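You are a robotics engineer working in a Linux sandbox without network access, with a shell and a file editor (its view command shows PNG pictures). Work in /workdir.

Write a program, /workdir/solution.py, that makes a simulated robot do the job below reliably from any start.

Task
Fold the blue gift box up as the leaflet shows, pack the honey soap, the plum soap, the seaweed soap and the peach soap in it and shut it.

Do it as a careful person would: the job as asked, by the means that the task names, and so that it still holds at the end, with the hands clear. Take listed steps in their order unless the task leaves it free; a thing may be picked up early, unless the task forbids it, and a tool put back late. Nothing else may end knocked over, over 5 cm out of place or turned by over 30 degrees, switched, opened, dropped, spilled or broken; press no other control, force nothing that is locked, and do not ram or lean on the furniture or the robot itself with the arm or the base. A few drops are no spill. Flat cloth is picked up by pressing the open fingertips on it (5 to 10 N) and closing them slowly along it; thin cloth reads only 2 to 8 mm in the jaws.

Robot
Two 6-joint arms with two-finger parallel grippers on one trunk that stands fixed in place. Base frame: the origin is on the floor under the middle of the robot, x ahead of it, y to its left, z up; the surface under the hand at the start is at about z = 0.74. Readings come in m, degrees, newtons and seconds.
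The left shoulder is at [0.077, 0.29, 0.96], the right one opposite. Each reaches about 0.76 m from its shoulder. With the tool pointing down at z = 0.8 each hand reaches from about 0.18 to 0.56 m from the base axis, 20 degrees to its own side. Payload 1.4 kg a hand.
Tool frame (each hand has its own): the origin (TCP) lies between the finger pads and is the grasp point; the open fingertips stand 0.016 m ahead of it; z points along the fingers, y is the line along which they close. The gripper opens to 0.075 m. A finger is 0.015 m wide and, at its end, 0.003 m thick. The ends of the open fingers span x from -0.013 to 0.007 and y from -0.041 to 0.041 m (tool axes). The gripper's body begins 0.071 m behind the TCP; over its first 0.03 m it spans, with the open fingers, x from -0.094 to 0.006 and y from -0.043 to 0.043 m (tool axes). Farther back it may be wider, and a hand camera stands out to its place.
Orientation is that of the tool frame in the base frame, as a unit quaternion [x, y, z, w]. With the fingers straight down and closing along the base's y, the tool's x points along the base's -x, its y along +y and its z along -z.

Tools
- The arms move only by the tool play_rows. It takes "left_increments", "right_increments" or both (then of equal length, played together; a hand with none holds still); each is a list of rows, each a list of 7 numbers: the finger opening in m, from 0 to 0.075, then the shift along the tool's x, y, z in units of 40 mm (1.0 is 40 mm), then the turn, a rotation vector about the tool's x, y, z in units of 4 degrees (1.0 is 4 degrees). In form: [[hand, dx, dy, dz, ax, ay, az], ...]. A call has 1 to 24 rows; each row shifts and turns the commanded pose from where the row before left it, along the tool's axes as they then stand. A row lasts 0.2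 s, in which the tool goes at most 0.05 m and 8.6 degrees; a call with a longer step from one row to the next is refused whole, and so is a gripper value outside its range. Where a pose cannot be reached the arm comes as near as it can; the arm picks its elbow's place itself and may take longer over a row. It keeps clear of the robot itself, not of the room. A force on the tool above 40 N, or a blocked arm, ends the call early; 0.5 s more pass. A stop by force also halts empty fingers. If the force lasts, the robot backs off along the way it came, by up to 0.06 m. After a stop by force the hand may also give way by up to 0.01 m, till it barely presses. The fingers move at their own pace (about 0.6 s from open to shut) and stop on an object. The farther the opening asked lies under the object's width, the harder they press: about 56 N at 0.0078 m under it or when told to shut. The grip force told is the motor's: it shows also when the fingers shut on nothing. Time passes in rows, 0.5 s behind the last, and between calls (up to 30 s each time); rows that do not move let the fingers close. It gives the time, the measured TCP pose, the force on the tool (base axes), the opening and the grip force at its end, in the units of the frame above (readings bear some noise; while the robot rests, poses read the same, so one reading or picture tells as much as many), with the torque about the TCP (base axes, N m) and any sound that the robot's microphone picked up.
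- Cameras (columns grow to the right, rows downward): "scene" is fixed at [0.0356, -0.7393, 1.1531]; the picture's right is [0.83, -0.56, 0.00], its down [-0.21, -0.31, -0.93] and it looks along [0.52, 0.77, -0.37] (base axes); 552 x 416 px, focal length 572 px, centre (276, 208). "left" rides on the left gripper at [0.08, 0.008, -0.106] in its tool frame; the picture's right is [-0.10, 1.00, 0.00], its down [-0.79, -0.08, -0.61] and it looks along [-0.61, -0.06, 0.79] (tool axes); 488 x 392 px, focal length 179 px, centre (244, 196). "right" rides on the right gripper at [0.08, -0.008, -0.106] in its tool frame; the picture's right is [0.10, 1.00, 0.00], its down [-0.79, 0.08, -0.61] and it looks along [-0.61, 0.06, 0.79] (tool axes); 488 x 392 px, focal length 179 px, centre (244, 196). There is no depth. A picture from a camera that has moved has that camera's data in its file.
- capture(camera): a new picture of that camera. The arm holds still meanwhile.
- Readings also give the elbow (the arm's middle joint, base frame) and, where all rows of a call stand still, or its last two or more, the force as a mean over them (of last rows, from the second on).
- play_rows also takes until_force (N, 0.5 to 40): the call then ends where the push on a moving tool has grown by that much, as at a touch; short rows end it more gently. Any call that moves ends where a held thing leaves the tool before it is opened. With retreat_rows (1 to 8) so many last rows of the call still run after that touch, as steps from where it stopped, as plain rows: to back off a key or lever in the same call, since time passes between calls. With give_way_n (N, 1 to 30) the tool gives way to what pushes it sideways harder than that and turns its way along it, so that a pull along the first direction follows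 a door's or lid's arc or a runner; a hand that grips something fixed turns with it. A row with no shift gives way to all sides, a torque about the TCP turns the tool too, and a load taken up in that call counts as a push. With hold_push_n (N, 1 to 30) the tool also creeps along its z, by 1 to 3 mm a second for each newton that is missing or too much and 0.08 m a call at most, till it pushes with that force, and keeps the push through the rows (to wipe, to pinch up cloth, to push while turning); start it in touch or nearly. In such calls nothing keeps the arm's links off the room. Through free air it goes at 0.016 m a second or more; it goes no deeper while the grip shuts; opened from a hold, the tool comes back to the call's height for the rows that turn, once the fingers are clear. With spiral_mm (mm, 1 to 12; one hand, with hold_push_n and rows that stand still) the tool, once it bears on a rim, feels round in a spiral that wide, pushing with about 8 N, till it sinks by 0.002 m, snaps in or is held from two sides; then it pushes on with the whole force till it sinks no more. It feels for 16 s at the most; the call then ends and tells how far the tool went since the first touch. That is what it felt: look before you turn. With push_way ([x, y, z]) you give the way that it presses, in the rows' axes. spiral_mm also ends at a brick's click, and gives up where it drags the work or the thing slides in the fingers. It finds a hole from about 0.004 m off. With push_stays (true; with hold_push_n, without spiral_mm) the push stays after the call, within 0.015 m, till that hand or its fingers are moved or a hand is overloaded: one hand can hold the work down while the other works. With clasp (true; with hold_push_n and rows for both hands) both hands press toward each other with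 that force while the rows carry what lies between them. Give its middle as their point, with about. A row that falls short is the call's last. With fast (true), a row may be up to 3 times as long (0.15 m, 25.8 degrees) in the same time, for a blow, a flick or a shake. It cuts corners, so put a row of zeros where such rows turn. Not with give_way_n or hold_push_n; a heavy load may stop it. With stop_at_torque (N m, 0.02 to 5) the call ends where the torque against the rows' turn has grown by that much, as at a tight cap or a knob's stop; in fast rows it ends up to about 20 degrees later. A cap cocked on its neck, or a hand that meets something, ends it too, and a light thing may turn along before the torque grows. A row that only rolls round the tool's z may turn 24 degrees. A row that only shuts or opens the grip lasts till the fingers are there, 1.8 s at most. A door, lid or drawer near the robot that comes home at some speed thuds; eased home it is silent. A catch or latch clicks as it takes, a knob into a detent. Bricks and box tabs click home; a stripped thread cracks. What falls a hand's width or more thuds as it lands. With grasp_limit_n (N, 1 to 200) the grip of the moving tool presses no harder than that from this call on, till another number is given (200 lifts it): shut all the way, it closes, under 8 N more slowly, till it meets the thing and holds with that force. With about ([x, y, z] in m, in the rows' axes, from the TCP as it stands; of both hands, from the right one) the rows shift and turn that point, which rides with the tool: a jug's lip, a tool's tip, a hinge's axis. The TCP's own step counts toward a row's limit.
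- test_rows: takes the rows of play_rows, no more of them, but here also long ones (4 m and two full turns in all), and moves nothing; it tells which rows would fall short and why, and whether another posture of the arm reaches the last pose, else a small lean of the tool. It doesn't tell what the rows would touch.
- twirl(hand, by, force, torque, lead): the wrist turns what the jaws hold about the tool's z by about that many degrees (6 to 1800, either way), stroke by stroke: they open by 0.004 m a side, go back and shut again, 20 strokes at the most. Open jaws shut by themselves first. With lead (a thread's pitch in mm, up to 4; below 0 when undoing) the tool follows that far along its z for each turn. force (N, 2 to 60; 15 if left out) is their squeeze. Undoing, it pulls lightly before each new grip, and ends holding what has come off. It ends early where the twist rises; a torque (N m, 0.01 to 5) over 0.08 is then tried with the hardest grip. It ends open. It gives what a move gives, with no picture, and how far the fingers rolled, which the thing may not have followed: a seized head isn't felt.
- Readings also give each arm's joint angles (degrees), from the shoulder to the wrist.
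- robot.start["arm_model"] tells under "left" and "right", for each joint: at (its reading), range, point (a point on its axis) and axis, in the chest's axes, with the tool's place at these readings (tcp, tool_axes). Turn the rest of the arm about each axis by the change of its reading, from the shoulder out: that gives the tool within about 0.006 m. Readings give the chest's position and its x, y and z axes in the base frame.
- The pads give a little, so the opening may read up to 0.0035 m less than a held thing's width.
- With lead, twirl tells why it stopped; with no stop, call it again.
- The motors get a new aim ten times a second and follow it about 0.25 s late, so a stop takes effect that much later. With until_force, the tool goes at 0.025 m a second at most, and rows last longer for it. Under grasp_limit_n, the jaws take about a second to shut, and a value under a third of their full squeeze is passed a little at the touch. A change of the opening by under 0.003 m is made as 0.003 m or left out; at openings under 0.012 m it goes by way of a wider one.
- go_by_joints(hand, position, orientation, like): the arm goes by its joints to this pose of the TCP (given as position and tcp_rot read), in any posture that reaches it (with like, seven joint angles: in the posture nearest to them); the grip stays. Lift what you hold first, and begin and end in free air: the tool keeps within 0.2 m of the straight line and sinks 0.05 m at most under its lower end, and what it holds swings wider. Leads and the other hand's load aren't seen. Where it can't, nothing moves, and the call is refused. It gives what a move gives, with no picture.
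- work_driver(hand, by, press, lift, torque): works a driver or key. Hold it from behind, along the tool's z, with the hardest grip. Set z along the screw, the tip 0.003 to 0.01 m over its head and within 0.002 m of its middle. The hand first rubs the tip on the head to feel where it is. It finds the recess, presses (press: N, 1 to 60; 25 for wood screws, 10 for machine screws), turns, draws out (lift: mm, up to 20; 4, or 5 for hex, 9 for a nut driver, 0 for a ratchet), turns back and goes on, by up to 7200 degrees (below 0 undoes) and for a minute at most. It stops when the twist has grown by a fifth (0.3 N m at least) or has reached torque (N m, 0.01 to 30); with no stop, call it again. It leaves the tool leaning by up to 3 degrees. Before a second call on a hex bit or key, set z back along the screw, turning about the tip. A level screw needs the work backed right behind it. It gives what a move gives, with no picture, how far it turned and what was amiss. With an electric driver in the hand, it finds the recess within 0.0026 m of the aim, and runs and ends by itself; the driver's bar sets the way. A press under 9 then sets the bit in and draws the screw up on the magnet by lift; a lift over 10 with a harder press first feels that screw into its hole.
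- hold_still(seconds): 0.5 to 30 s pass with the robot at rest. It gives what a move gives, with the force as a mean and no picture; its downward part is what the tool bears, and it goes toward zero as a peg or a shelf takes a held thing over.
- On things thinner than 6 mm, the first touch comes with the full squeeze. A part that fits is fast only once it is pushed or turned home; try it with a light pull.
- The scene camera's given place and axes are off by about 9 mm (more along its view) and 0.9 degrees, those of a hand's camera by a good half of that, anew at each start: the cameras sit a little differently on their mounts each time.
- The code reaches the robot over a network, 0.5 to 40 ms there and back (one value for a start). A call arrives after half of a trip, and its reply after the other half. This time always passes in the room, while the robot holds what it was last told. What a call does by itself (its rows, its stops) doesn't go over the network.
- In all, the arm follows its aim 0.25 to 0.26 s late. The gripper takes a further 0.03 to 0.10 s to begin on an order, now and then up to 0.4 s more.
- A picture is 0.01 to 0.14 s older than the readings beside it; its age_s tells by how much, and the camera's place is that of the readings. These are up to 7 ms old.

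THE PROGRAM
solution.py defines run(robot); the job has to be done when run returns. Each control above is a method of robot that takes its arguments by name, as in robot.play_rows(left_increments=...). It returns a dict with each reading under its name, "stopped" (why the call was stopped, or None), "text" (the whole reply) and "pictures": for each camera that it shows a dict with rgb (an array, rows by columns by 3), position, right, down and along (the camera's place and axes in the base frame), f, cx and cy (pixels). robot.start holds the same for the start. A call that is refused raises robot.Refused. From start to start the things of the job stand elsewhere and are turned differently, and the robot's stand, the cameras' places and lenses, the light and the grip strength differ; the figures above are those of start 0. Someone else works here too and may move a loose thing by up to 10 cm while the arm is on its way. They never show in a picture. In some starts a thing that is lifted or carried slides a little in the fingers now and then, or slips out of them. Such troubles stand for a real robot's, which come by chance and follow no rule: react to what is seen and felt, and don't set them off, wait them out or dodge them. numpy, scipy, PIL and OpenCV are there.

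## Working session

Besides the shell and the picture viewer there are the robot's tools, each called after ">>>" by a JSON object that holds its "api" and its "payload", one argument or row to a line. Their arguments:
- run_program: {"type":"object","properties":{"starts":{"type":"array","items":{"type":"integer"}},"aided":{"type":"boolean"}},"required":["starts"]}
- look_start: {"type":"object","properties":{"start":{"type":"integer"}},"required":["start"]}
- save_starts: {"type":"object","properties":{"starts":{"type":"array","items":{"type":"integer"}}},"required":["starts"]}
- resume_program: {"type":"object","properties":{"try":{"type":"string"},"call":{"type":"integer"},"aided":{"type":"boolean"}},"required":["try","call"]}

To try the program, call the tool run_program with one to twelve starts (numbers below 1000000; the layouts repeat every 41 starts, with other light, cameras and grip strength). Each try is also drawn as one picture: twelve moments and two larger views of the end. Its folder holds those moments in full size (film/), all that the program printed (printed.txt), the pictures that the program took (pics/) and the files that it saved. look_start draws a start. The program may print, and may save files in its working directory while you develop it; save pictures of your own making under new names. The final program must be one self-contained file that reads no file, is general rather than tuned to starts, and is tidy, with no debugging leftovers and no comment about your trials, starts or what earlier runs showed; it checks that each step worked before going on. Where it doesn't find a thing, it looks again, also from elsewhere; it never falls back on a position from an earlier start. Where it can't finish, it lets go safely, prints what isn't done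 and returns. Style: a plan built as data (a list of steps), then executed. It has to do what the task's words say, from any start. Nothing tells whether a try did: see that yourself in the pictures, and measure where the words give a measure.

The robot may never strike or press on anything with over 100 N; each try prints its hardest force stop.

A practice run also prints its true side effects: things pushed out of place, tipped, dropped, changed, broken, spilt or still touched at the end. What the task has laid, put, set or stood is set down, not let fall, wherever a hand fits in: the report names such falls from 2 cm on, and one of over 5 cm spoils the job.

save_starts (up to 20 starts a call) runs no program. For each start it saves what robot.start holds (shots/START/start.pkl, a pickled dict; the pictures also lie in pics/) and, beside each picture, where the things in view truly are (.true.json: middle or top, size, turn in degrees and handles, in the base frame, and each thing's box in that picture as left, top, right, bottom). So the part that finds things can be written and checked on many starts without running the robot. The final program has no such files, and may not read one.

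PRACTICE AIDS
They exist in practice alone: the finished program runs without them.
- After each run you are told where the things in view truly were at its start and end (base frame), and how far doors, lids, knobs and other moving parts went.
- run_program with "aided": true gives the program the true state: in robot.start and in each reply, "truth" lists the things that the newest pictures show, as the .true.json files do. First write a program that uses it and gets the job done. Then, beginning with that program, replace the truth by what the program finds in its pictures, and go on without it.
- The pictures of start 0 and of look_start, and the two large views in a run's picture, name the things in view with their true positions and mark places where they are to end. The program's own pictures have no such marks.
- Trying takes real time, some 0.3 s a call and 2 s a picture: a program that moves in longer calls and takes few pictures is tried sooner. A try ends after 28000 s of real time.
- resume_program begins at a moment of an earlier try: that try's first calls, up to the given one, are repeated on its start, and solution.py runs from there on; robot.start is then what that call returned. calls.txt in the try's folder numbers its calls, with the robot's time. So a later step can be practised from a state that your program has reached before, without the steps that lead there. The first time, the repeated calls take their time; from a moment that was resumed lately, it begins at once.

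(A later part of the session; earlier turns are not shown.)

>>> {"api": "run_program", "payload": {
  "starts": [0,3,6,12,27,11,16,22],
  "aided": true
}}

```text
start 0: the program ran to its end; ended at 421 s after 255 calls; force stops 1, the hardest at 40 N; side effects: gift box left back ear is still touched; gift box right side is still touched; gift box right inner is still touched; gift box right roll is still touched; picture: runs/087_start0/film.png
truly, at the start (base frame, m): blue gift box middle [0.458, -0.009, 0.75], turned -52.0 degrees; honey soap middle [0.442, 0.273, 0.758], turned -4.0 degrees; blue gift box inside top [0.461, -0.006, 0.751], turned -52.0 degrees; plum soap middle [0.526, -0.392, 0.758], turned -130.0 degrees; seaweed soap middle [0.425, 0.333, 0.758], turned 158.0 degrees; peach soap middle [0.56, -0.284, 0.758], turned 52.0 degrees; blue gift box left inner wall middle [0.342, 0.142, 0.75], turned to -0.0 degrees (shut 90.0, open 0.0); blue gift box left wall top middle [0.361, 0.117, 0.75], turned to -0.0 degrees (shut 90.0, open 0.0); blue gift box left outer wall middle [0.381, 0.091, 0.75], turned to 0.0 degrees (shut 90.0, open 0.0); blue gift box left front ear middle [0.319, 0.033, 0.75], turned to -0.0 degrees (shut 90.0, open 0.0); blue gift box left back ear middle [0.453, 0.136, 0.75], turned to 0.0 degrees (shut 90.0, open 0.0); blue gift box front wall middle [0.39, -0.061, 0.75], turned to 0.0 degrees (shut 90.0, open 0.0); blue gift box left lid wing middle [0.527, 0.184, 0.75], turned to 0.0 degrees (shut 90.0, open 0.0); blue gift box back wall middle [0.526, 0.044, 0.75], turned to -0.0 degrees (shut 90.0, open 0.0); blue gift box right front ear middle [0.463, -0.154, 0.75], turned to -0.0 degrees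 (shut 90.0, open 0.0); blue gift box lid middle [0.593, 0.096, 0.75], turned to 0.0 degrees (shut 90.0, open 0.0)
truly, at the end (base frame, m): blue gift box middle [0.4, 0.002, 0.752], turned -90.0 degrees; plum soap middle [0.526, -0.392, 0.758], turned -130.0 degrees; seaweed soap middle [0.425, 0.333, 0.758], turned 158.0 degrees; peach soap middle [0.56, -0.284, 0.758], turned 52.0 degrees; blue gift box left back ear middle [0.431, 0.093, 0.781], turned to 95.3 degrees (shut 90.0, open 0.0); blue gift box right outer wall middle [0.398, -0.094, 0.782], turned to 90.0 degrees (shut 90.0, open 0.0); blue gift box right wall top middle [0.397, -0.092, 0.813], turned to 65.2 degrees (shut 90.0, open 0.0); blue gift box right front ear middle [0.367, -0.091, 0.779], turned to 90.0 degrees (shut 90.0, open 0.0); blue gift box left front ear middle [0.368, 0.095, 0.78], turned to 90.3 degrees (shut 90.0, open 0.0); blue gift box left outer wall middle [0.401, 0.128, 0.752], turned to 0.7 degrees (shut 90.0, open 0.0); blue gift box left wall top middle [0.401, 0.16, 0.753], turned to -0.2 degrees (shut 90.0, open 0.0); blue gift box left lid wing middle [0.468, 0.111, 0.868], turned to 0.1 degrees (shut 90.0, open 0.0); blue gift box left inner wall middle [0.401, 0.189, 0.765], turned to 25.2 degrees (shut 90.0, open 0.0); blue gift box right lid wing middle [0.472, -0.108, 0.866], turned to -16.3 degrees (shut 90.0, open 0.0); gift box work board middle [0.528, -0.06, 0.744], turned -90.0 degrees; blue gift box front wall middle [0.343, 0.002, 0.78], turned to 89.3 degrees (shut 90.0, open 0.0)
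truly, parts that move: blue gift box left inner wall turns from 90 (shut) to 0 (open) degrees: -0 at the start, -0 to 57.6 on the way, 25.2 at the end; blue gift box left wall top turns from 90 (shut) to 0 (open) degrees: -0 at the start, -1.1 to 13.5 on the way, -0.2 at the end; blue gift box left outer wall turns from 90 (shut) to 0 (open) degrees: 0 at the start, 0 to 8 on the way, 0.7 at the end; blue gift box left front ear turns from 90 (shut) to 0 (open) degrees: -0 at the start, -77.7 to 172 on the way, 90.3 at the end; blue gift box left back ear turns from 90 (shut) to 0 (open) degrees: 0 at the start, -0.9 to 172 on the way, 95.3 at the end; blue gift box front wall turns from 90 (shut) to 0 (open) degrees: 0 at the start, 0 to 165.3 on the way, 89.3 at the end; blue gift box left lid wing turns from 90 (shut) to 0 (open) degrees: 0 at the start, 0 to 0.1 on the way, 0.1 at the end; blue gift box back wall turns from 90 (shut) to 0 (open) degrees: -0 at the start, -0 to 137.6 on the way, 90.8 at the end

start 3: the program ran to its end; ended at 787 s after 518 calls; force stops 0; side effects: none; picture: runs/087_start3/film.png
truly, at the start (base frame, m): blue gift box middle [0.497, 0.105, 0.75], turned 138.0 degrees; honey soap middle [0.555, 0.445, 0.758], turned -54.0 degrees; blue gift box inside top [0.494, 0.102, 0.751], turned 138.0 degrees; plum soap middle [0.405, -0.303, 0.758], turned 145.0 degrees; seaweed soap middle [0.363, 0.346, 0.758], turned 154.0 degrees; peach soap middle [0.565, -0.228, 0.758], turned -94.0 degrees; blue gift box tuck flap middle [0.329, -0.083, 0.75], turned to 0.0 degrees (shut 90.0, open 0.0); blue gift box right inner wall middle [0.355, 0.232, 0.75], turned to -0.0 degrees (shut 90.0, open 0.0);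 blue gift box right wall top middle [0.379, 0.211, 0.75], turned to -0.0 degrees (shut 90.0, open 0.0); blue gift box right outer wall middle [0.403, 0.189, 0.75], turned to 0.0 degrees (shut 90.0, open 0.0); blue gift box lid middle [0.383, -0.022, 0.75], turned to 0.0 degrees (shut 90.0, open 0.0); blue gift box right back ear middle [0.353, 0.121, 0.75], turned to 0.0 degrees (shut 90.0, open 0.0); blue gift box right front ear middle [0.465, 0.247, 0.75], turned to -0.0 degrees (shut 90.0, open 0.0); blue gift box left lid wing middle [0.464, -0.097, 0.75], turned to 0.0 degrees (shut 90.0, open 0.0); blue gift box right lid wing middle [0.3, 0.05, 0.75], turned to 0.0 degrees (shut 90.0, open 0.0); blue gift box back wall middle [0.44, 0.041, 0.75], turned to -0.0 degrees (shut 90.0, open 0.0)
truly, at the end (base frame, m): blue gift box middle [0.427, 0.0, 0.75], turned -87.0 degrees; honey soap middle [0.418, 0.066, 0.76], turned -174.0 degrees; plum soap middle [0.424, -0.063, 0.76], turned -179.0 degrees; seaweed soap middle [0.423, 0.024, 0.76], turned 5.0 degrees; peach soap middle [0.423, -0.02, 0.76], turned 2.0 degrees; blue gift box right lid wing middle [0.427, -0.088, 0.826], turned to 89.0 degrees (shut 90.0, open 0.0); blue gift box right wall top middle [0.432, -0.093, 0.81], turned to 86.4 degrees (shut 90.0, open 0.0); blue gift box left lid wing middle [0.418, 0.088, 0.826], turned to 89.1 degrees (shut 90.0, open 0.0); blue gift box left wall top middle [0.422, 0.094, 0.81], turned to 90.1 degrees (shut 90.0, open 0.0); blue gift box right outer wall middle [0.432, -0.095, 0.78], turned to 89.6 degrees (shut 90.0, open 0.0); blue gift box right inner wall middle [0.432, -0.09, 0.781], turned to 92.9 degrees (shut 90.0, open 0.0); blue gift box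 left outer wall middle [0.422, 0.096, 0.78], turned to 89.6 degrees (shut 90.0, open 0.0); blue gift box left inner wall middle [0.422, 0.091, 0.781], turned to 89.2 degrees (shut 90.0, open 0.0); gift box work board middle [0.478, 0.09, 0.744], turned -90.0 degrees; blue gift box tuck flap middle [0.367, -0.003, 0.875], turned to 37.4 degrees (shut 90.0, open 0.0); blue gift box lid middle [0.437, 0.001, 0.843], turned to 52.1 degrees (shut 90.0, open 0.0)
truly, parts that move: blue gift box tuck flap turns from 90 (shut) to 0 (open) degrees: 0 at the start, -1 to 97.5 on the way, 37.4 at the end; blue gift box right inner wall turns from 90 (shut) to 0 (open) degrees: -0 at the start, -0 to 127.3 on the way, 92.9 at the end; blue gift box right wall top turns from 90 (shut) to 0 (open) degrees: -0 at the start, -0.4 to 87.7 on the way, 86.4 at the end; blue gift box right outer wall turns from 90 (shut) to 0 (open) degrees: 0 at the start, 0 to 90.5 on the way, 89.6 at the end; blue gift box lid turns from 90 (shut) to 0 (open) degrees: 0 at the start, -27.5 to 87.9 on the way, 52.1 at the end; blue gift box right back ear turns from 90 (shut) to 0 (open) degrees: 0 at the start, -2.2 to 172 on the way, 89.5 at the end; blue gift box right front ear turns from 90 (shut) to 0 (open) degrees: -0 at the start, -78.2 to 172 on the way, 89.5 at the end; blue gift box left lid wing turns from 90 (shut) to 0 (open) degrees: 0 at the start, 0 to 172 on the way, 89.1 at the end

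start 6: the program ran to its end; ended at 758 s after 511 calls; force stops 0; side effects: none; picture: runs/087_start6/film.png
truly, at the start (base frame, m): blue gift box middle [0.542, 0.102, 0.75], turned 91.0 degrees; honey soap middle [0.372, 0.481, 0.758], turned -152.0 degrees; blue gift box inside top [0.538, 0.102, 0.751], turned 91.0 degrees; plum soap middle [0.366, -0.282, 0.758], turned 74.0 degrees; seaweed soap middle [0.569, 0.394, 0.758], turned 0.0 degrees; peach soap middle [0.511, -0.234, 0.758], turned -65.0 degrees; blue gift box right lid wing middle [0.368, 0.209, 0.75], turned to 0.0 degrees (shut 90.0, open 0.0); blue gift box left lid wing middle [0.371, -0.011, 0.75], turned to 0.0 degrees (shut 90.0, open 0.0); blue gift box tuck flap middle [0.289, 0.098, 0.75], turned to 0.0 degrees (shut 90.0, open 0.0); blue gift box right back ear middle [0.456, 0.219, 0.75], turned to 0.0 degrees (shut 90.0, open 0.0); blue gift box lid middle [0.371, 0.099, 0.75], turned to 0.0 degrees (shut 90.0, open 0.0); blue gift box left back ear middle [0.459, -0.017, 0.75], turned to 0.0 degrees (shut 90.0, open 0.0); blue gift box back wall middle [0.456, 0.101, 0.75], turned to -0.0 degrees (shut 90.0, open 0.0); gift box work board middle [0.478, 0.09, 0.744], turned -90.0 degrees; blue gift box right outer wall middle [0.54, 0.228, 0.75], turned to 0.0 degrees (shut 90.0, open 0.0); blue gift box right wall top middle [0.539, 0.26, 0.75], turned to -0.0 degrees (shut 90.0, open 0.0)
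truly, at the end (base frame, m): blue gift box middle [0.415, 0.012, 0.75], turned -91.0 degrees; honey soap middle [0.415, 0.074, 0.76], turned 179.0 degrees; plum soap middle [0.41, -0.051, 0.76], turned 173.0 degrees; seaweed soap middle [0.412, 0.033, 0.76], turned -1.0 degrees; peach soap middle [0.411, -0.013, 0.76], turned -3.0 degrees; blue gift box left lid wing middle [0.414, 0.1, 0.826], turned to 88.9 degrees (shut 90.0, open 0.0); blue gift box left wall top middle [0.418, 0.106, 0.81], turned to 85.8 degrees (shut 90.0, open 0.0); blue gift box left outer wall middle [0.418, 0.108, 0.78], turned to 89.6 degrees (shut 90.0, open 0.0); blue gift box right lid wing middle [0.409, -0.076, 0.826], turned to 88.1 degrees (shut 90.0, open 0.0); blue gift box left inner wall middle [0.418, 0.103, 0.781], turned to 93.5 degrees (shut 90.0, open 0.0); blue gift box right wall top middle [0.413, -0.082, 0.81], turned to 86.9 degrees (shut 90.0, open 0.0); blue gift box right outer wall middle [0.413, -0.084, 0.78], turned to 89.6 degrees (shut 90.0, open 0.0); blue gift box right inner wall middle [0.413, -0.079, 0.781], turned to 92.4 degrees (shut 90.0, open 0.0); blue gift box tuck flap middle [0.355, 0.013, 0.875], turned to 37.5 degrees (shut 90.0, open 0.0); gift box work board middle [0.478, 0.09, 0.744], turned -90.0 degrees; blue gift box lid middle [0.426, 0.012, 0.843], turned to 51.9 degrees (shut 90.0, open 0.0)
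truly, parts that move: blue gift box right lid wing turns from 90 (shut) to 0 (open) degrees: 0 at the start, -66.6 to 172 on the way, 88.1 at the end; blue gift box left lid wing turns from 90 (shut) to 0 (open) degrees: 0 at the start, 0 to 172 on the way, 88.9 at the end; blue gift box tuck flap turns from 90 (shut) to 0 (open) degrees: 0 at the start, -1.3 to 97.4 on the way, 37.5 at the end; blue gift box right back ear turns from 90 (shut) to 0 (open) degrees: 0 at the start, 0 to 172 on the way, 91.2 at the end; blue gift box lid turns from 90 (shut) to 0 (open) degrees: 0 at the start, -15.7 to 87.9 on the way, 51.9 at the end; blue gift box left back ear turns from 90 (shut) to 0 (open) degrees: 0 at the start, 0 to 172 on the way, 89.5 at the end; blue gift box back wall turns from 90 (shut) to 0 (open) degrees: -0 at the start, -0.1 to 117 on the way, 91.3 at the end; blue gift box right outer wall turns from 90 (shut) to 0 (open) degrees: 0 at the start, 0 to 90.5 on the way, 89.6 at the end

start 12: the program ran to its end; ended at 595 s after 427 calls; force stops 0; side effects: none; picture: runs/087_start12/film.png
truly, at the start (base frame, m): blue gift box middle [0.344, 0.14, 0.75], turned -90.0 degrees; honey soap middle [0.436, 0.338, 0.758], turned -27.0 degrees; blue gift box inside top [0.348, 0.14, 0.751], turned -90.0 degrees; plum soap middle [0.226, -0.179, 0.758], turned -140.0 degrees; seaweed soap middle [0.447, 0.517, 0.758], turned 63.0 degrees; peach soap middle [0.358, -0.182, 0.758], turned 113.0 degrees; blue gift box left wall top middle [0.344, 0.298, 0.75], turned to -0.0 degrees (shut 90.0, open 0.0); blue gift box right front ear middle [0.26, 0.022, 0.75], turned to -0.0 degrees (shut 90.0, open 0.0); blue gift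 box left inner wall middle [0.344, 0.33, 0.75], turned to -0.0 degrees (shut 90.0, open 0.0); blue gift box left outer wall middle [0.344, 0.266, 0.75], turned to 0.0 degrees (shut 90.0, open 0.0); blue gift box left front ear middle [0.26, 0.258, 0.75], turned to -0.0 degrees (shut 90.0, open 0.0); blue gift box right wall top middle [0.344, -0.018, 0.75], turned to -0.0 degrees (shut 90.0, open 0.0); blue gift box right outer wall middle [0.344, 0.014, 0.75], turned to 0.0 degrees (shut 90.0, open 0.0); blue gift box right inner wall middle [0.344, -0.05, 0.75], turned to -0.0 degrees (shut 90.0, open 0.0); blue gift box left back ear middle [0.428, 0.258, 0.75], turned to 0.0 degrees (shut 90.0, open 0.0); blue gift box front wall middle [0.258, 0.14, 0.75], turned to 0.0 degrees (shut 90.0, open 0.0)
truly, at the end (base frame, m): blue gift box middle [0.385, 0.008, 0.75], turned -95.0 degrees; plum soap middle [0.226, -0.179, 0.758], turned -140.0 degrees; seaweed soap middle [0.447, 0.517, 0.758], turned 63.0 degrees; peach soap middle [0.408, -0.35, 0.749], turned 90.0 degrees; blue gift box right wall top middle [0.377, -0.085, 0.81], turned to 90.5 degrees (shut 90.0, open 0.0); blue gift box right outer wall middle [0.377, -0.087, 0.78], turned to 89.6 degrees (shut 90.0, open 0.0); blue gift box front wall middle [0.329, 0.013, 0.78], turned to 89.2 degrees (shut 90.0, open 0.0); blue gift box right lid wing middle [0.449, -0.107, 0.863], turned to -9.6 degrees (shut 90.0, open 0.0); blue gift box left lid wing middle [0.464, 0.112, 0.864], turned to 0.1 degrees (shut 90.0, open 0.0); blue gift box back wall middle [0.44, 0.004, 0.78], turned to 90.7 degrees (shut 90.0, open 0.0); blue gift box lid middle [0.454, 0.003, 0.863], turned to -15.8 degrees (shut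 90.0, open 0.0); gift box work board middle [0.428, 0.14, 0.744], turned -90.0 degrees; blue gift box left wall top middle [0.393, 0.102, 0.81], turned to 86.1 degrees (shut 90.0, open 0.0); blue gift box left outer wall middle [0.393, 0.104, 0.78], turned to 89.6 degrees (shut 90.0, open 0.0); blue gift box tuck flap middle [0.476, 0.001, 0.942], turned to -0.7 degrees (shut 90.0, open 0.0); blue gift box left inner wall middle [0.393, 0.099, 0.781], turned to 93.2 degrees (shut 90.0, open 0.0)
truly, parts that move: blue gift box left wall top turns from 90 (shut) to 0 (open) degrees: -0 at the start, -0.3 to 87.3 on the way, 86.1 at the end; blue gift box right front ear turns from 90 (shut) to 0 (open) degrees: -0 at the start, -78 to 172 on the way, 89.5 at the end; blue gift box left inner wall turns from 90 (shut) to 0 (open) degrees: -0 at the start, -0 to 140.9 on the way, 93.2 at the end; blue gift box left outer wall turns from 90 (shut) to 0 (open) degrees: 0 at the start, 0 to 90.5 on the way, 89.6 at the end; blue gift box left front ear turns from 90 (shut) to 0 (open) degrees: -0 at the start, -78 to 172 on the way, 89.5 at the end; blue gift box right wall top turns from 90 (shut) to 0 (open) degrees: -0 at the start, -0.3 to 92.9 on the way, 90.5 at the end; blue gift box right outer wall turns from 90 (shut) to 0 (open) degrees: 0 at the start, 0 to 90.5 on the way, 89.6 at the end; blue gift box right inner wall turns from 90 (shut) to 0 (open) degrees: -0 at the start, -0 to 139.9 on the way, 88.8 at the end

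start 27: the program ran to its end; ended at 609 s after 397 calls; force stops 0; side effects: none; picture: runs/087_start27/film.png
truly, at the start (base frame, m): blue gift box middle [0.316, 0.03, 0.75], turned -104.0 degrees; honey soap middle [0.376, 0.336, 0.758], turned 139.0 degrees; blue gift box inside top [0.32, 0.029, 0.751], turned -104.0 degrees; plum soap middle [0.442, -0.32, 0.758], turned 119.0 degrees; seaweed soap middle [0.453, 0.296, 0.758], turned 78.0 degrees; peach soap middle [0.344, -0.306, 0.758], turned -77.0 degrees; blue gift box left outer wall middle [0.346, 0.152, 0.75], turned to 0.0 degrees (shut 90.0, open 0.0); blue gift box left front ear middle [0.263, 0.165, 0.75], turned to -0.0 degrees (shut 90.0, open 0.0); blue gift box left wall top middle [0.354, 0.184, 0.75], turned to -0.0 degrees (shut 90.0, open 0.0); blue gift box left inner wall middle [0.362, 0.214, 0.75], turned to -0.0 degrees (shut 90.0, open 0.0); blue gift box front wall middle [0.233, 0.051, 0.75], turned to 0.0 degrees (shut 90.0, open 0.0); blue gift box left back ear middle [0.426, 0.124, 0.75], turned to 0.0 degrees (shut 90.0, open 0.0); gift box work board middle [0.378, 0.04, 0.744], turned -90.0 degrees; blue gift box back wall middle [0.4, 0.009, 0.75], turned to -0.0 degrees (shut 90.0, open 0.0); blue gift box right outer wall middle [0.286, -0.092, 0.75], turned to 0.0 degrees (shut 90.0, open 0.0); blue gift box right wall top middle [0.278, -0.124, 0.75], turned to -0.0 degrees (shut 90.0, open 0.0)
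truly, at the end (base frame, m): blue gift box middle [0.396, -0.002, 0.75], turned -99.0 degrees; honey soap middle [0.407, 0.058, 0.76], turned -10.0 degrees; blue gift box inside top [0.4, -0.003, 0.751], turned -99.0 degrees; plum soap middle [0.388, -0.06, 0.76], turned 170.0 degrees; seaweed soap middle [0.4, 0.022, 0.76], turned -10.0 degrees; peach soap middle [0.392, -0.024, 0.76], turned -10.0 degrees; blue gift box right lid wing middle [0.453, -0.121, 0.863], turned to -22.6 degrees (shut 90.0, open 0.0); blue gift box left lid wing middle [0.455, 0.077, 0.87], turned to 89.3 degrees (shut 90.0, open 0.0); blue gift box left wall top middle [0.411, 0.09, 0.81], turned to 86.4 degrees (shut 90.0, open 0.0); blue gift box right wall top middle [0.381, -0.095, 0.81], turned to 86.9 degrees (shut 90.0, open 0.0); blue gift box left outer wall middle [0.412, 0.093, 0.78], turned to 89.6 degrees (shut 90.0, open 0.0); blue gift box left inner wall middle [0.411, 0.088, 0.781], turned to 92.9 degrees (shut 90.0, open 0.0); blue gift box left back ear middle [0.442, 0.085, 0.778], turned to 89.5 degrees (shut 90.0, open 0.0); blue gift box left front ear middle [0.38, 0.095, 0.779], turned to 89.5 degrees (shut 90.0, open 0.0); blue gift box right outer wall middle [0.381, -0.097, 0.78], turned to 89.6 degrees (shut 90.0, open 0.0); blue gift box right inner wall middle [0.382, -0.092, 0.781], turned to 92.4 degrees (shut 90.0, open 0.0)
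truly, parts that move: blue gift box left outer wall turns from 90 (shut) to 0 (open) degrees: 0 at the start, 0 to 90.5 on the way, 89.6 at the end; blue gift box left front ear turns from 90 (shut) to 0 (open) degrees: -0 at the start, -77.7 to 172 on the way, 89.5 at the end; blue gift box left wall top turns from 90 (shut) to 0 (open) degrees: -0 at the start, -0.4 to 87.6 on the way, 86.4 at the end; blue gift box left inner wall turns from 90 (shut) to 0 (open) degrees: -0 at the start, -0 to 117.8 on the way, 92.9 at the end; blue gift box front wall turns from 90 (shut) to 0 (open) degrees: 0 at the start, 0 to 165.3 on the way, 89.2 at the end; blue gift box left back ear turns from 90 (shut) to 0 (open) degrees: 0 at the start, -2.5 to 172 on the way, 89.5 at the end; blue gift box back wall turns from 90 (shut) to 0 (open) degrees: -0 at the start, -0 to 123.9 on the way, 90.2 at the end; blue gift box right outer wall turns from 90 (shut) to 0 (open) degrees: 0 at the start, 0 to 90.4 on the way, 89.6 at the end

start 11: the program ran to its end; ended at 460 s after 311 calls; force stops 1, the hardest at 40 N; side effects: gift box left back ear is still touched; gift box right side is still touched; gift box right inner is still touched; gift box right roll is still touched; picture: runs/087_start11/film.png
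truly, at the start (base frame, m): blue gift box middle [0.535, 0.091, 0.75], turned 31.0 degrees; honey soap middle [0.34, 0.463, 0.758], turned 38.0 degrees; blue gift box inside top [0.533, 0.095, 0.751], turned 31.0 degrees; plum soap middle [0.565, -0.121, 0.758], turned -82.0 degrees; seaweed soap middle [0.503, 0.539, 0.758], turned -9.0 degrees; peach soap middle [0.61, -0.192, 0.758], turned 87.0 degrees; blue gift box left lid wing middle [0.353, 0.184, 0.75], turned to 0.0 degrees (shut 90.0, open 0.0); blue gift box tuck flap middle [0.407, 0.309, 0.75], turned to 0.0 degrees (shut 90.0, open 0.0); blue gift box lid middle [0.448, 0.238, 0.75], turned to 0.0 degrees (shut 90.0, open 0.0); blue gift box left back ear middle [0.39, 0.104, 0.75], turned to 0.0 degrees (shut 90.0, open 0.0); blue gift box back wall middle [0.491, 0.165, 0.75], turned to -0.0 degrees (shut 90.0, open 0.0); blue gift box right lid wing middle [0.542, 0.296, 0.75], turned to 0.0 degrees (shut 90.0, open 0.0); gift box work board middle [0.528, 0.14, 0.744], turned -90.0 degrees; blue gift box left outer wall middle [0.426, 0.027, 0.75], turned to 0.0 degrees (shut 90.0, open 0.0); blue gift box left wall top middle [0.399, 0.011, 0.75], turned to -0.0 degrees (shut 90.0, open 0.0); blue gift box left inner wall middle [0.371, -0.005, 0.75], turned to -0.0 degrees (shut 90.0, open 0.0)
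truly, at the end (base frame, m): blue gift box middle [0.379, 0.0, 0.752], turned -86.0 degrees; honey soap middle [0.34, 0.463, 0.758], turned 38.0 degrees; plum soap middle [0.397, -0.347, 0.749], turned -91.0 degrees; seaweed soap middle [0.503, 0.539, 0.758], turned -9.0 degrees; peach soap middle [0.61, -0.192, 0.758], turned 87.0 degrees; blue gift box left back ear middle [0.402, 0.095, 0.781], turned to 91.2 degrees (shut 90.0, open 0.0); blue gift box right outer wall middle [0.386, -0.096, 0.782], turned to 89.7 degrees (shut 90.0, open 0.0); blue gift box right inner wall middle [0.385, -0.089, 0.785], turned to 110.4 degrees (shut 90.0, open 0.0); blue gift box right wall top middle [0.384, -0.094, 0.813], turned to 64.5 degrees (shut 90.0, open 0.0); blue gift box right front ear middle [0.354, -0.096, 0.78], turned to 89.7 degrees (shut 90.0, open 0.0); blue gift box left outer wall middle [0.37, 0.126, 0.752], turned to 0.7 degrees (shut 90.0, open 0.0); blue gift box left front ear middle [0.34, 0.09, 0.779], turned to 90.4 degrees (shut 90.0, open 0.0); blue gift box left wall top middle [0.367, 0.158, 0.753], turned to 0.1 degrees (shut 90.0, open 0.0); blue gift box left lid wing middle [0.437, 0.115, 0.869], turned to 0.2 degrees (shut 90.0, open 0.0); blue gift box back wall middle [0.434, 0.004, 0.784], turned to 90.6 degrees (shut 90.0, open 0.0); blue gift box left inner wall middle [0.365, 0.186, 0.766], turned to 25.6 degrees (shut 90.0, open 0.0)
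truly, parts that move: blue gift box left lid wing turns from 90 (shut) to 0 (open) degrees: 0 at the start, 0 to 0.2 on the way, 0.2 at the end; blue gift box tuck flap turns from 90 (shut) to 0 (open) degrees: 0 at the start, 0 to 0.1 on the way, 0.1 at the end; blue gift box lid turns from 90 (shut) to 0 (open) degrees: 0 at the start, -25.5 to 0 on the way, -16.3 at the end; blue gift box left back ear turns from 90 (shut) to 0 (open) degrees: 0 at the start, -0.9 to 172 on the way, 91.2 at the end; blue gift box back wall turns from 90 (shut) to 0 (open) degrees: -0 at the start, -0.1 to 137.6 on the way, 90.6 at the end; blue gift box right lid wing turns from 90 (shut) to 0 (open) degrees: 0 at the start, -70.2 to 86.9 on the way, -10.7 at the end; blue gift box left outer wall turns from 90 (shut) to 0 (open) degrees: 0 at the start, 0 to 6.1 on the way, 0.7 at the end; blue gift box left wall top turns from 90 (shut) to 0 (open) degrees: -0 at the start, -0.3 to 13.6 on the way, 0.1 at the end

start 16: the program ran to its end; ended at 695 s after 461 calls; force stops 0; side effects: none; picture: runs/087_start16/film.png
truly, at the start (base frame, m): blue gift box middle [0.451, 0.089, 0.75], turned -151.0 degrees; honey soap middle [0.463, 0.41, 0.758], turned -83.0 degrees; blue gift box inside top [0.453, 0.085, 0.751], turned -151.0 degrees; plum soap middle [0.284, -0.217, 0.758], turned -68.0 degrees; seaweed soap middle [0.337, 0.308, 0.758], turned -139.0 degrees; peach soap middle [0.448, -0.31, 0.758], turned 106.0 degrees; blue gift box right inner wall middle [0.284, -0.002, 0.75], turned to -0.0 degrees (shut 90.0, open 0.0); blue gift box right wall top middle [0.312, 0.013, 0.75], turned to -0.0 degrees (shut 90.0, open 0.0); blue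 gift box right outer wall middle [0.34, 0.029, 0.75], turned to 0.0 degrees (shut 90.0, open 0.0); blue gift box front wall middle [0.41, 0.164, 0.75], turned to 0.0 degrees (shut 90.0, open 0.0); blue gift box right front ear middle [0.307, 0.107, 0.75], turned to -0.0 degrees (shut 90.0, open 0.0); blue gift box right back ear middle [0.388, -0.042, 0.75], turned to 0.0 degrees (shut 90.0, open 0.0); blue gift box right lid wing middle [0.437, -0.115, 0.75], turned to 0.0 degrees (shut 90.0, open 0.0); blue gift box left front ear middle [0.514, 0.22, 0.75], turned to -0.0 degrees (shut 90.0, open 0.0); blue gift box back wall middle [0.492, 0.013, 0.75], turned to -0.0 degrees (shut 90.0, open 0.0); gift box work board middle [0.478, 0.04, 0.744], turned -90.0 degrees
truly, at the end (base frame, m): blue gift box middle [0.414, 0.01, 0.75], turned -81.0 degrees; honey soap middle [0.4, 0.067, 0.76], turned -172.0 degrees; plum soap middle [0.418, -0.052, 0.76], turned 7.0 degrees; seaweed soap middle [0.403, 0.03, 0.76], turned -171.0 degrees; peach soap middle [0.409, -0.014, 0.76], turned -175.0 degrees; blue gift box right lid wing middle [0.425, -0.077, 0.829], turned to 89.3 degrees (shut 90.0, open 0.0); blue gift box left lid wing middle [0.399, 0.097, 0.829], turned to 88.5 degrees (shut 90.0, open 0.0); blue gift box right wall top middle [0.428, -0.083, 0.81], turned to 89.2 degrees (shut 90.0, open 0.0); blue gift box left wall top middle [0.4, 0.103, 0.81], turned to 85.9 degrees (shut 90.0, open 0.0); blue gift box right outer wall middle [0.429, -0.085, 0.78], turned to 89.6 degrees (shut 90.0, open 0.0); blue gift box left outer wall middle [0.4, 0.105, 0.78], turned to 89.6 degrees (shut 90.0, open 0.0); blue gift box right inner wall middle [0.428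, -0.08, 0.781], turned to 90.1 degrees (shut 90.0, open 0.0); blue gift box left inner wall middle [0.401, 0.1, 0.781], turned to 93.4 degrees (shut 90.0, open 0.0); blue gift box tuck flap middle [0.36, 0.002, 0.879], turned to 44.5 degrees (shut 90.0, open 0.0); blue gift box lid middle [0.428, 0.012, 0.846], turned to 49.2 degrees (shut 90.0, open 0.0); blue gift box front wall middle [0.359, 0.002, 0.78], turned to 90.7 degrees (shut 90.0, open 0.0)
truly, parts that move: blue gift box right inner wall turns from 90 (shut) to 0 (open) degrees: -0 at the start, -0 to 122.8 on the way, 90.1 at the end; blue gift box right wall top turns from 90 (shut) to 0 (open) degrees: -0 at the start, -0.2 to 90.3 on the way, 89.2 at the end; blue gift box right outer wall turns from 90 (shut) to 0 (open) degrees: 0 at the start, 0 to 90.4 on the way, 89.6 at the end; blue gift box front wall turns from 90 (shut) to 0 (open) degrees: 0 at the start, 0 to 165.3 on the way, 90.7 at the end; blue gift box right front ear turns from 90 (shut) to 0 (open) degrees: -0 at the start, -77.9 to 172 on the way, 89.5 at the end; blue gift box right back ear turns from 90 (shut) to 0 (open) degrees: 0 at the start, -3.3 to 172 on the way, 89.5 at the end; blue gift box right lid wing turns from 90 (shut) to 0 (open) degrees: 0 at the start, -74.2 to 172 on the way, 89.3 at the end; blue gift box left front ear turns from 90 (shut) to 0 (open) degrees: -0 at the start, -77.9 to 172 on the way, 89.5 at the end

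start 22: the program ran to its end; ended at 424 s after 287 calls; force stops 1, the hardest at 40 N; side effects: gift box left back ear is still touched; gift box right side is still touched; gift box right inner is still touched; picture: runs/087_start22/film.png
truly, at the start (base frame, m): blue gift box middle [0.372, -0.006, 0.75], turned -131.0 degrees; honey soap middle [0.261, 0.189, 0.758], turned -130.0 degrees; blue gift box inside top [0.375, -0.009, 0.751], turned -131.0 degrees; plum soap middle [0.298, -0.335, 0.758], turned 73.0 degrees; seaweed soap middle [0.466, 0.386, 0.758], turned 32.0 degrees; peach soap middle [0.415, -0.368, 0.758], turned -169.0 degrees; blue gift box right wall top middle [0.267, -0.125, 0.75], turned to -0.0 degrees (shut 90.0, open 0.0); blue gift box right outer wall middle [0.288, -0.101, 0.75], turned to 0.0 degrees (shut 90.0, open 0.0); blue gift box right back ear middle [0.357, -0.151, 0.75], turned to 0.0 degrees (shut 90.0, open 0.0); blue gift box right inner wall middle [0.246, -0.149, 0.75], turned to -0.0 degrees (shut 90.0, open 0.0); blue gift box right front ear middle [0.23, -0.039, 0.75], turned to -0.0 degrees (shut 90.0, open 0.0); blue gift box front wall middle [0.307, 0.05, 0.75], turned to 0.0 degrees (shut 90.0, open 0.0); blue gift box left front ear middle [0.386, 0.138, 0.75], turned to -0.0 degrees (shut 90.0, open 0.0); blue gift box right lid wing middle [0.428, -0.203, 0.75], turned to 0.0 degrees (shut 90.0, open 0.0); blue gift box back wall middle [0.436, -0.063, 0.75], turned to -0.0 degrees (shut 90.0, open 0.0); blue gift box left outer wall middle [0.455, 0.088, 0.75], turned to 0.0 degrees (shut 90.0, open 0.0)
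truly, at the end (base frame, m): blue gift box middle [0.386, 0.002, 0.751], turned -91.0 degrees; honey soap middle [0.262, 0.188, 0.758], turned -130.0 degrees; plum soap middle [0.298, -0.336, 0.758], turned 73.0 degrees; seaweed soap middle [0.466, 0.386, 0.758], turned 32.0 degrees; blue gift box right outer wall middle [0.384, -0.094, 0.781], turned to 89.7 degrees (shut 90.0, open 0.0); blue gift box left back ear middle [0.418, 0.093, 0.78], turned to 93.7 degrees (shut 90.0, open 0.0); blue gift box right inner wall middle [0.384, -0.087, 0.783], turned to 107.4 degrees (shut 90.0, open 0.0); blue gift box right wall top middle [0.383, -0.092, 0.812], turned to 67.9 degrees (shut 90.0, open 0.0); blue gift box right front ear middle [0.352, -0.091, 0.779], turned to 89.8 degrees (shut 90.0, open 0.0); blue gift box left front ear middle [0.355, 0.095, 0.779], turned to 91.1 degrees (shut 90.0, open 0.0); blue gift box left outer wall middle [0.388, 0.128, 0.751], turned to 0.7 degrees (shut 90.0, open 0.0); blue gift box left wall top middle [0.388, 0.16, 0.752], turned to 0.0 degrees (shut 90.0, open 0.0); blue gift box left lid wing middle [0.455, 0.111, 0.867], turned to 0.1 degrees (shut 90.0, open 0.0); gift box work board middle [0.431, -0.005, 0.744], turned -90.0 degrees; blue gift box back wall middle [0.441, 0.001, 0.782], turned to 91.0 degrees (shut 90.0, open 0.0); blue gift box left inner wall middle [0.389, 0.19, 0.763], turned to 22.2 degrees (shut 90.0, open 0.0)
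truly, parts that move: blue gift box right wall top turns from 90 (shut) to 0 (open) degrees: -0 at the start, -0.4 to 73 on the way, 67.9 at the end; blue gift box right outer wall turns from 90 (shut) to 0 (open) degrees: 0 at the start, 0 to 90.4 on the way, 89.7 at the end; blue gift box right back ear turns from 90 (shut) to 0 (open) degrees: 0 at the start, -3.3 to 172 on the way, 90.9 at the end; blue gift box right inner wall turns from 90 (shut) to 0 (open) degrees: -0 at the start, -0 to 121.1 on the way, 107.4 at the end; blue gift box right front ear turns from 90 (shut) to 0 (open) degrees: -0 at the start, -78 to 172 on the way, 89.8 at the end; blue gift box front wall turns from 90 (shut) to 0 (open) degrees: 0 at the start, 0 to 165.5 on the way, 88.8 at the end; blue gift box left front ear turns from 90 (shut) to 0 (open) degrees: -0 at the start, -78 to 172 on the way, 91.1 at the end; blue gift box right lid wing turns from 90 (shut) to 0 (open) degrees: 0 at the start, -71.1 to 91.6 on the way, -11.5 at the end
```

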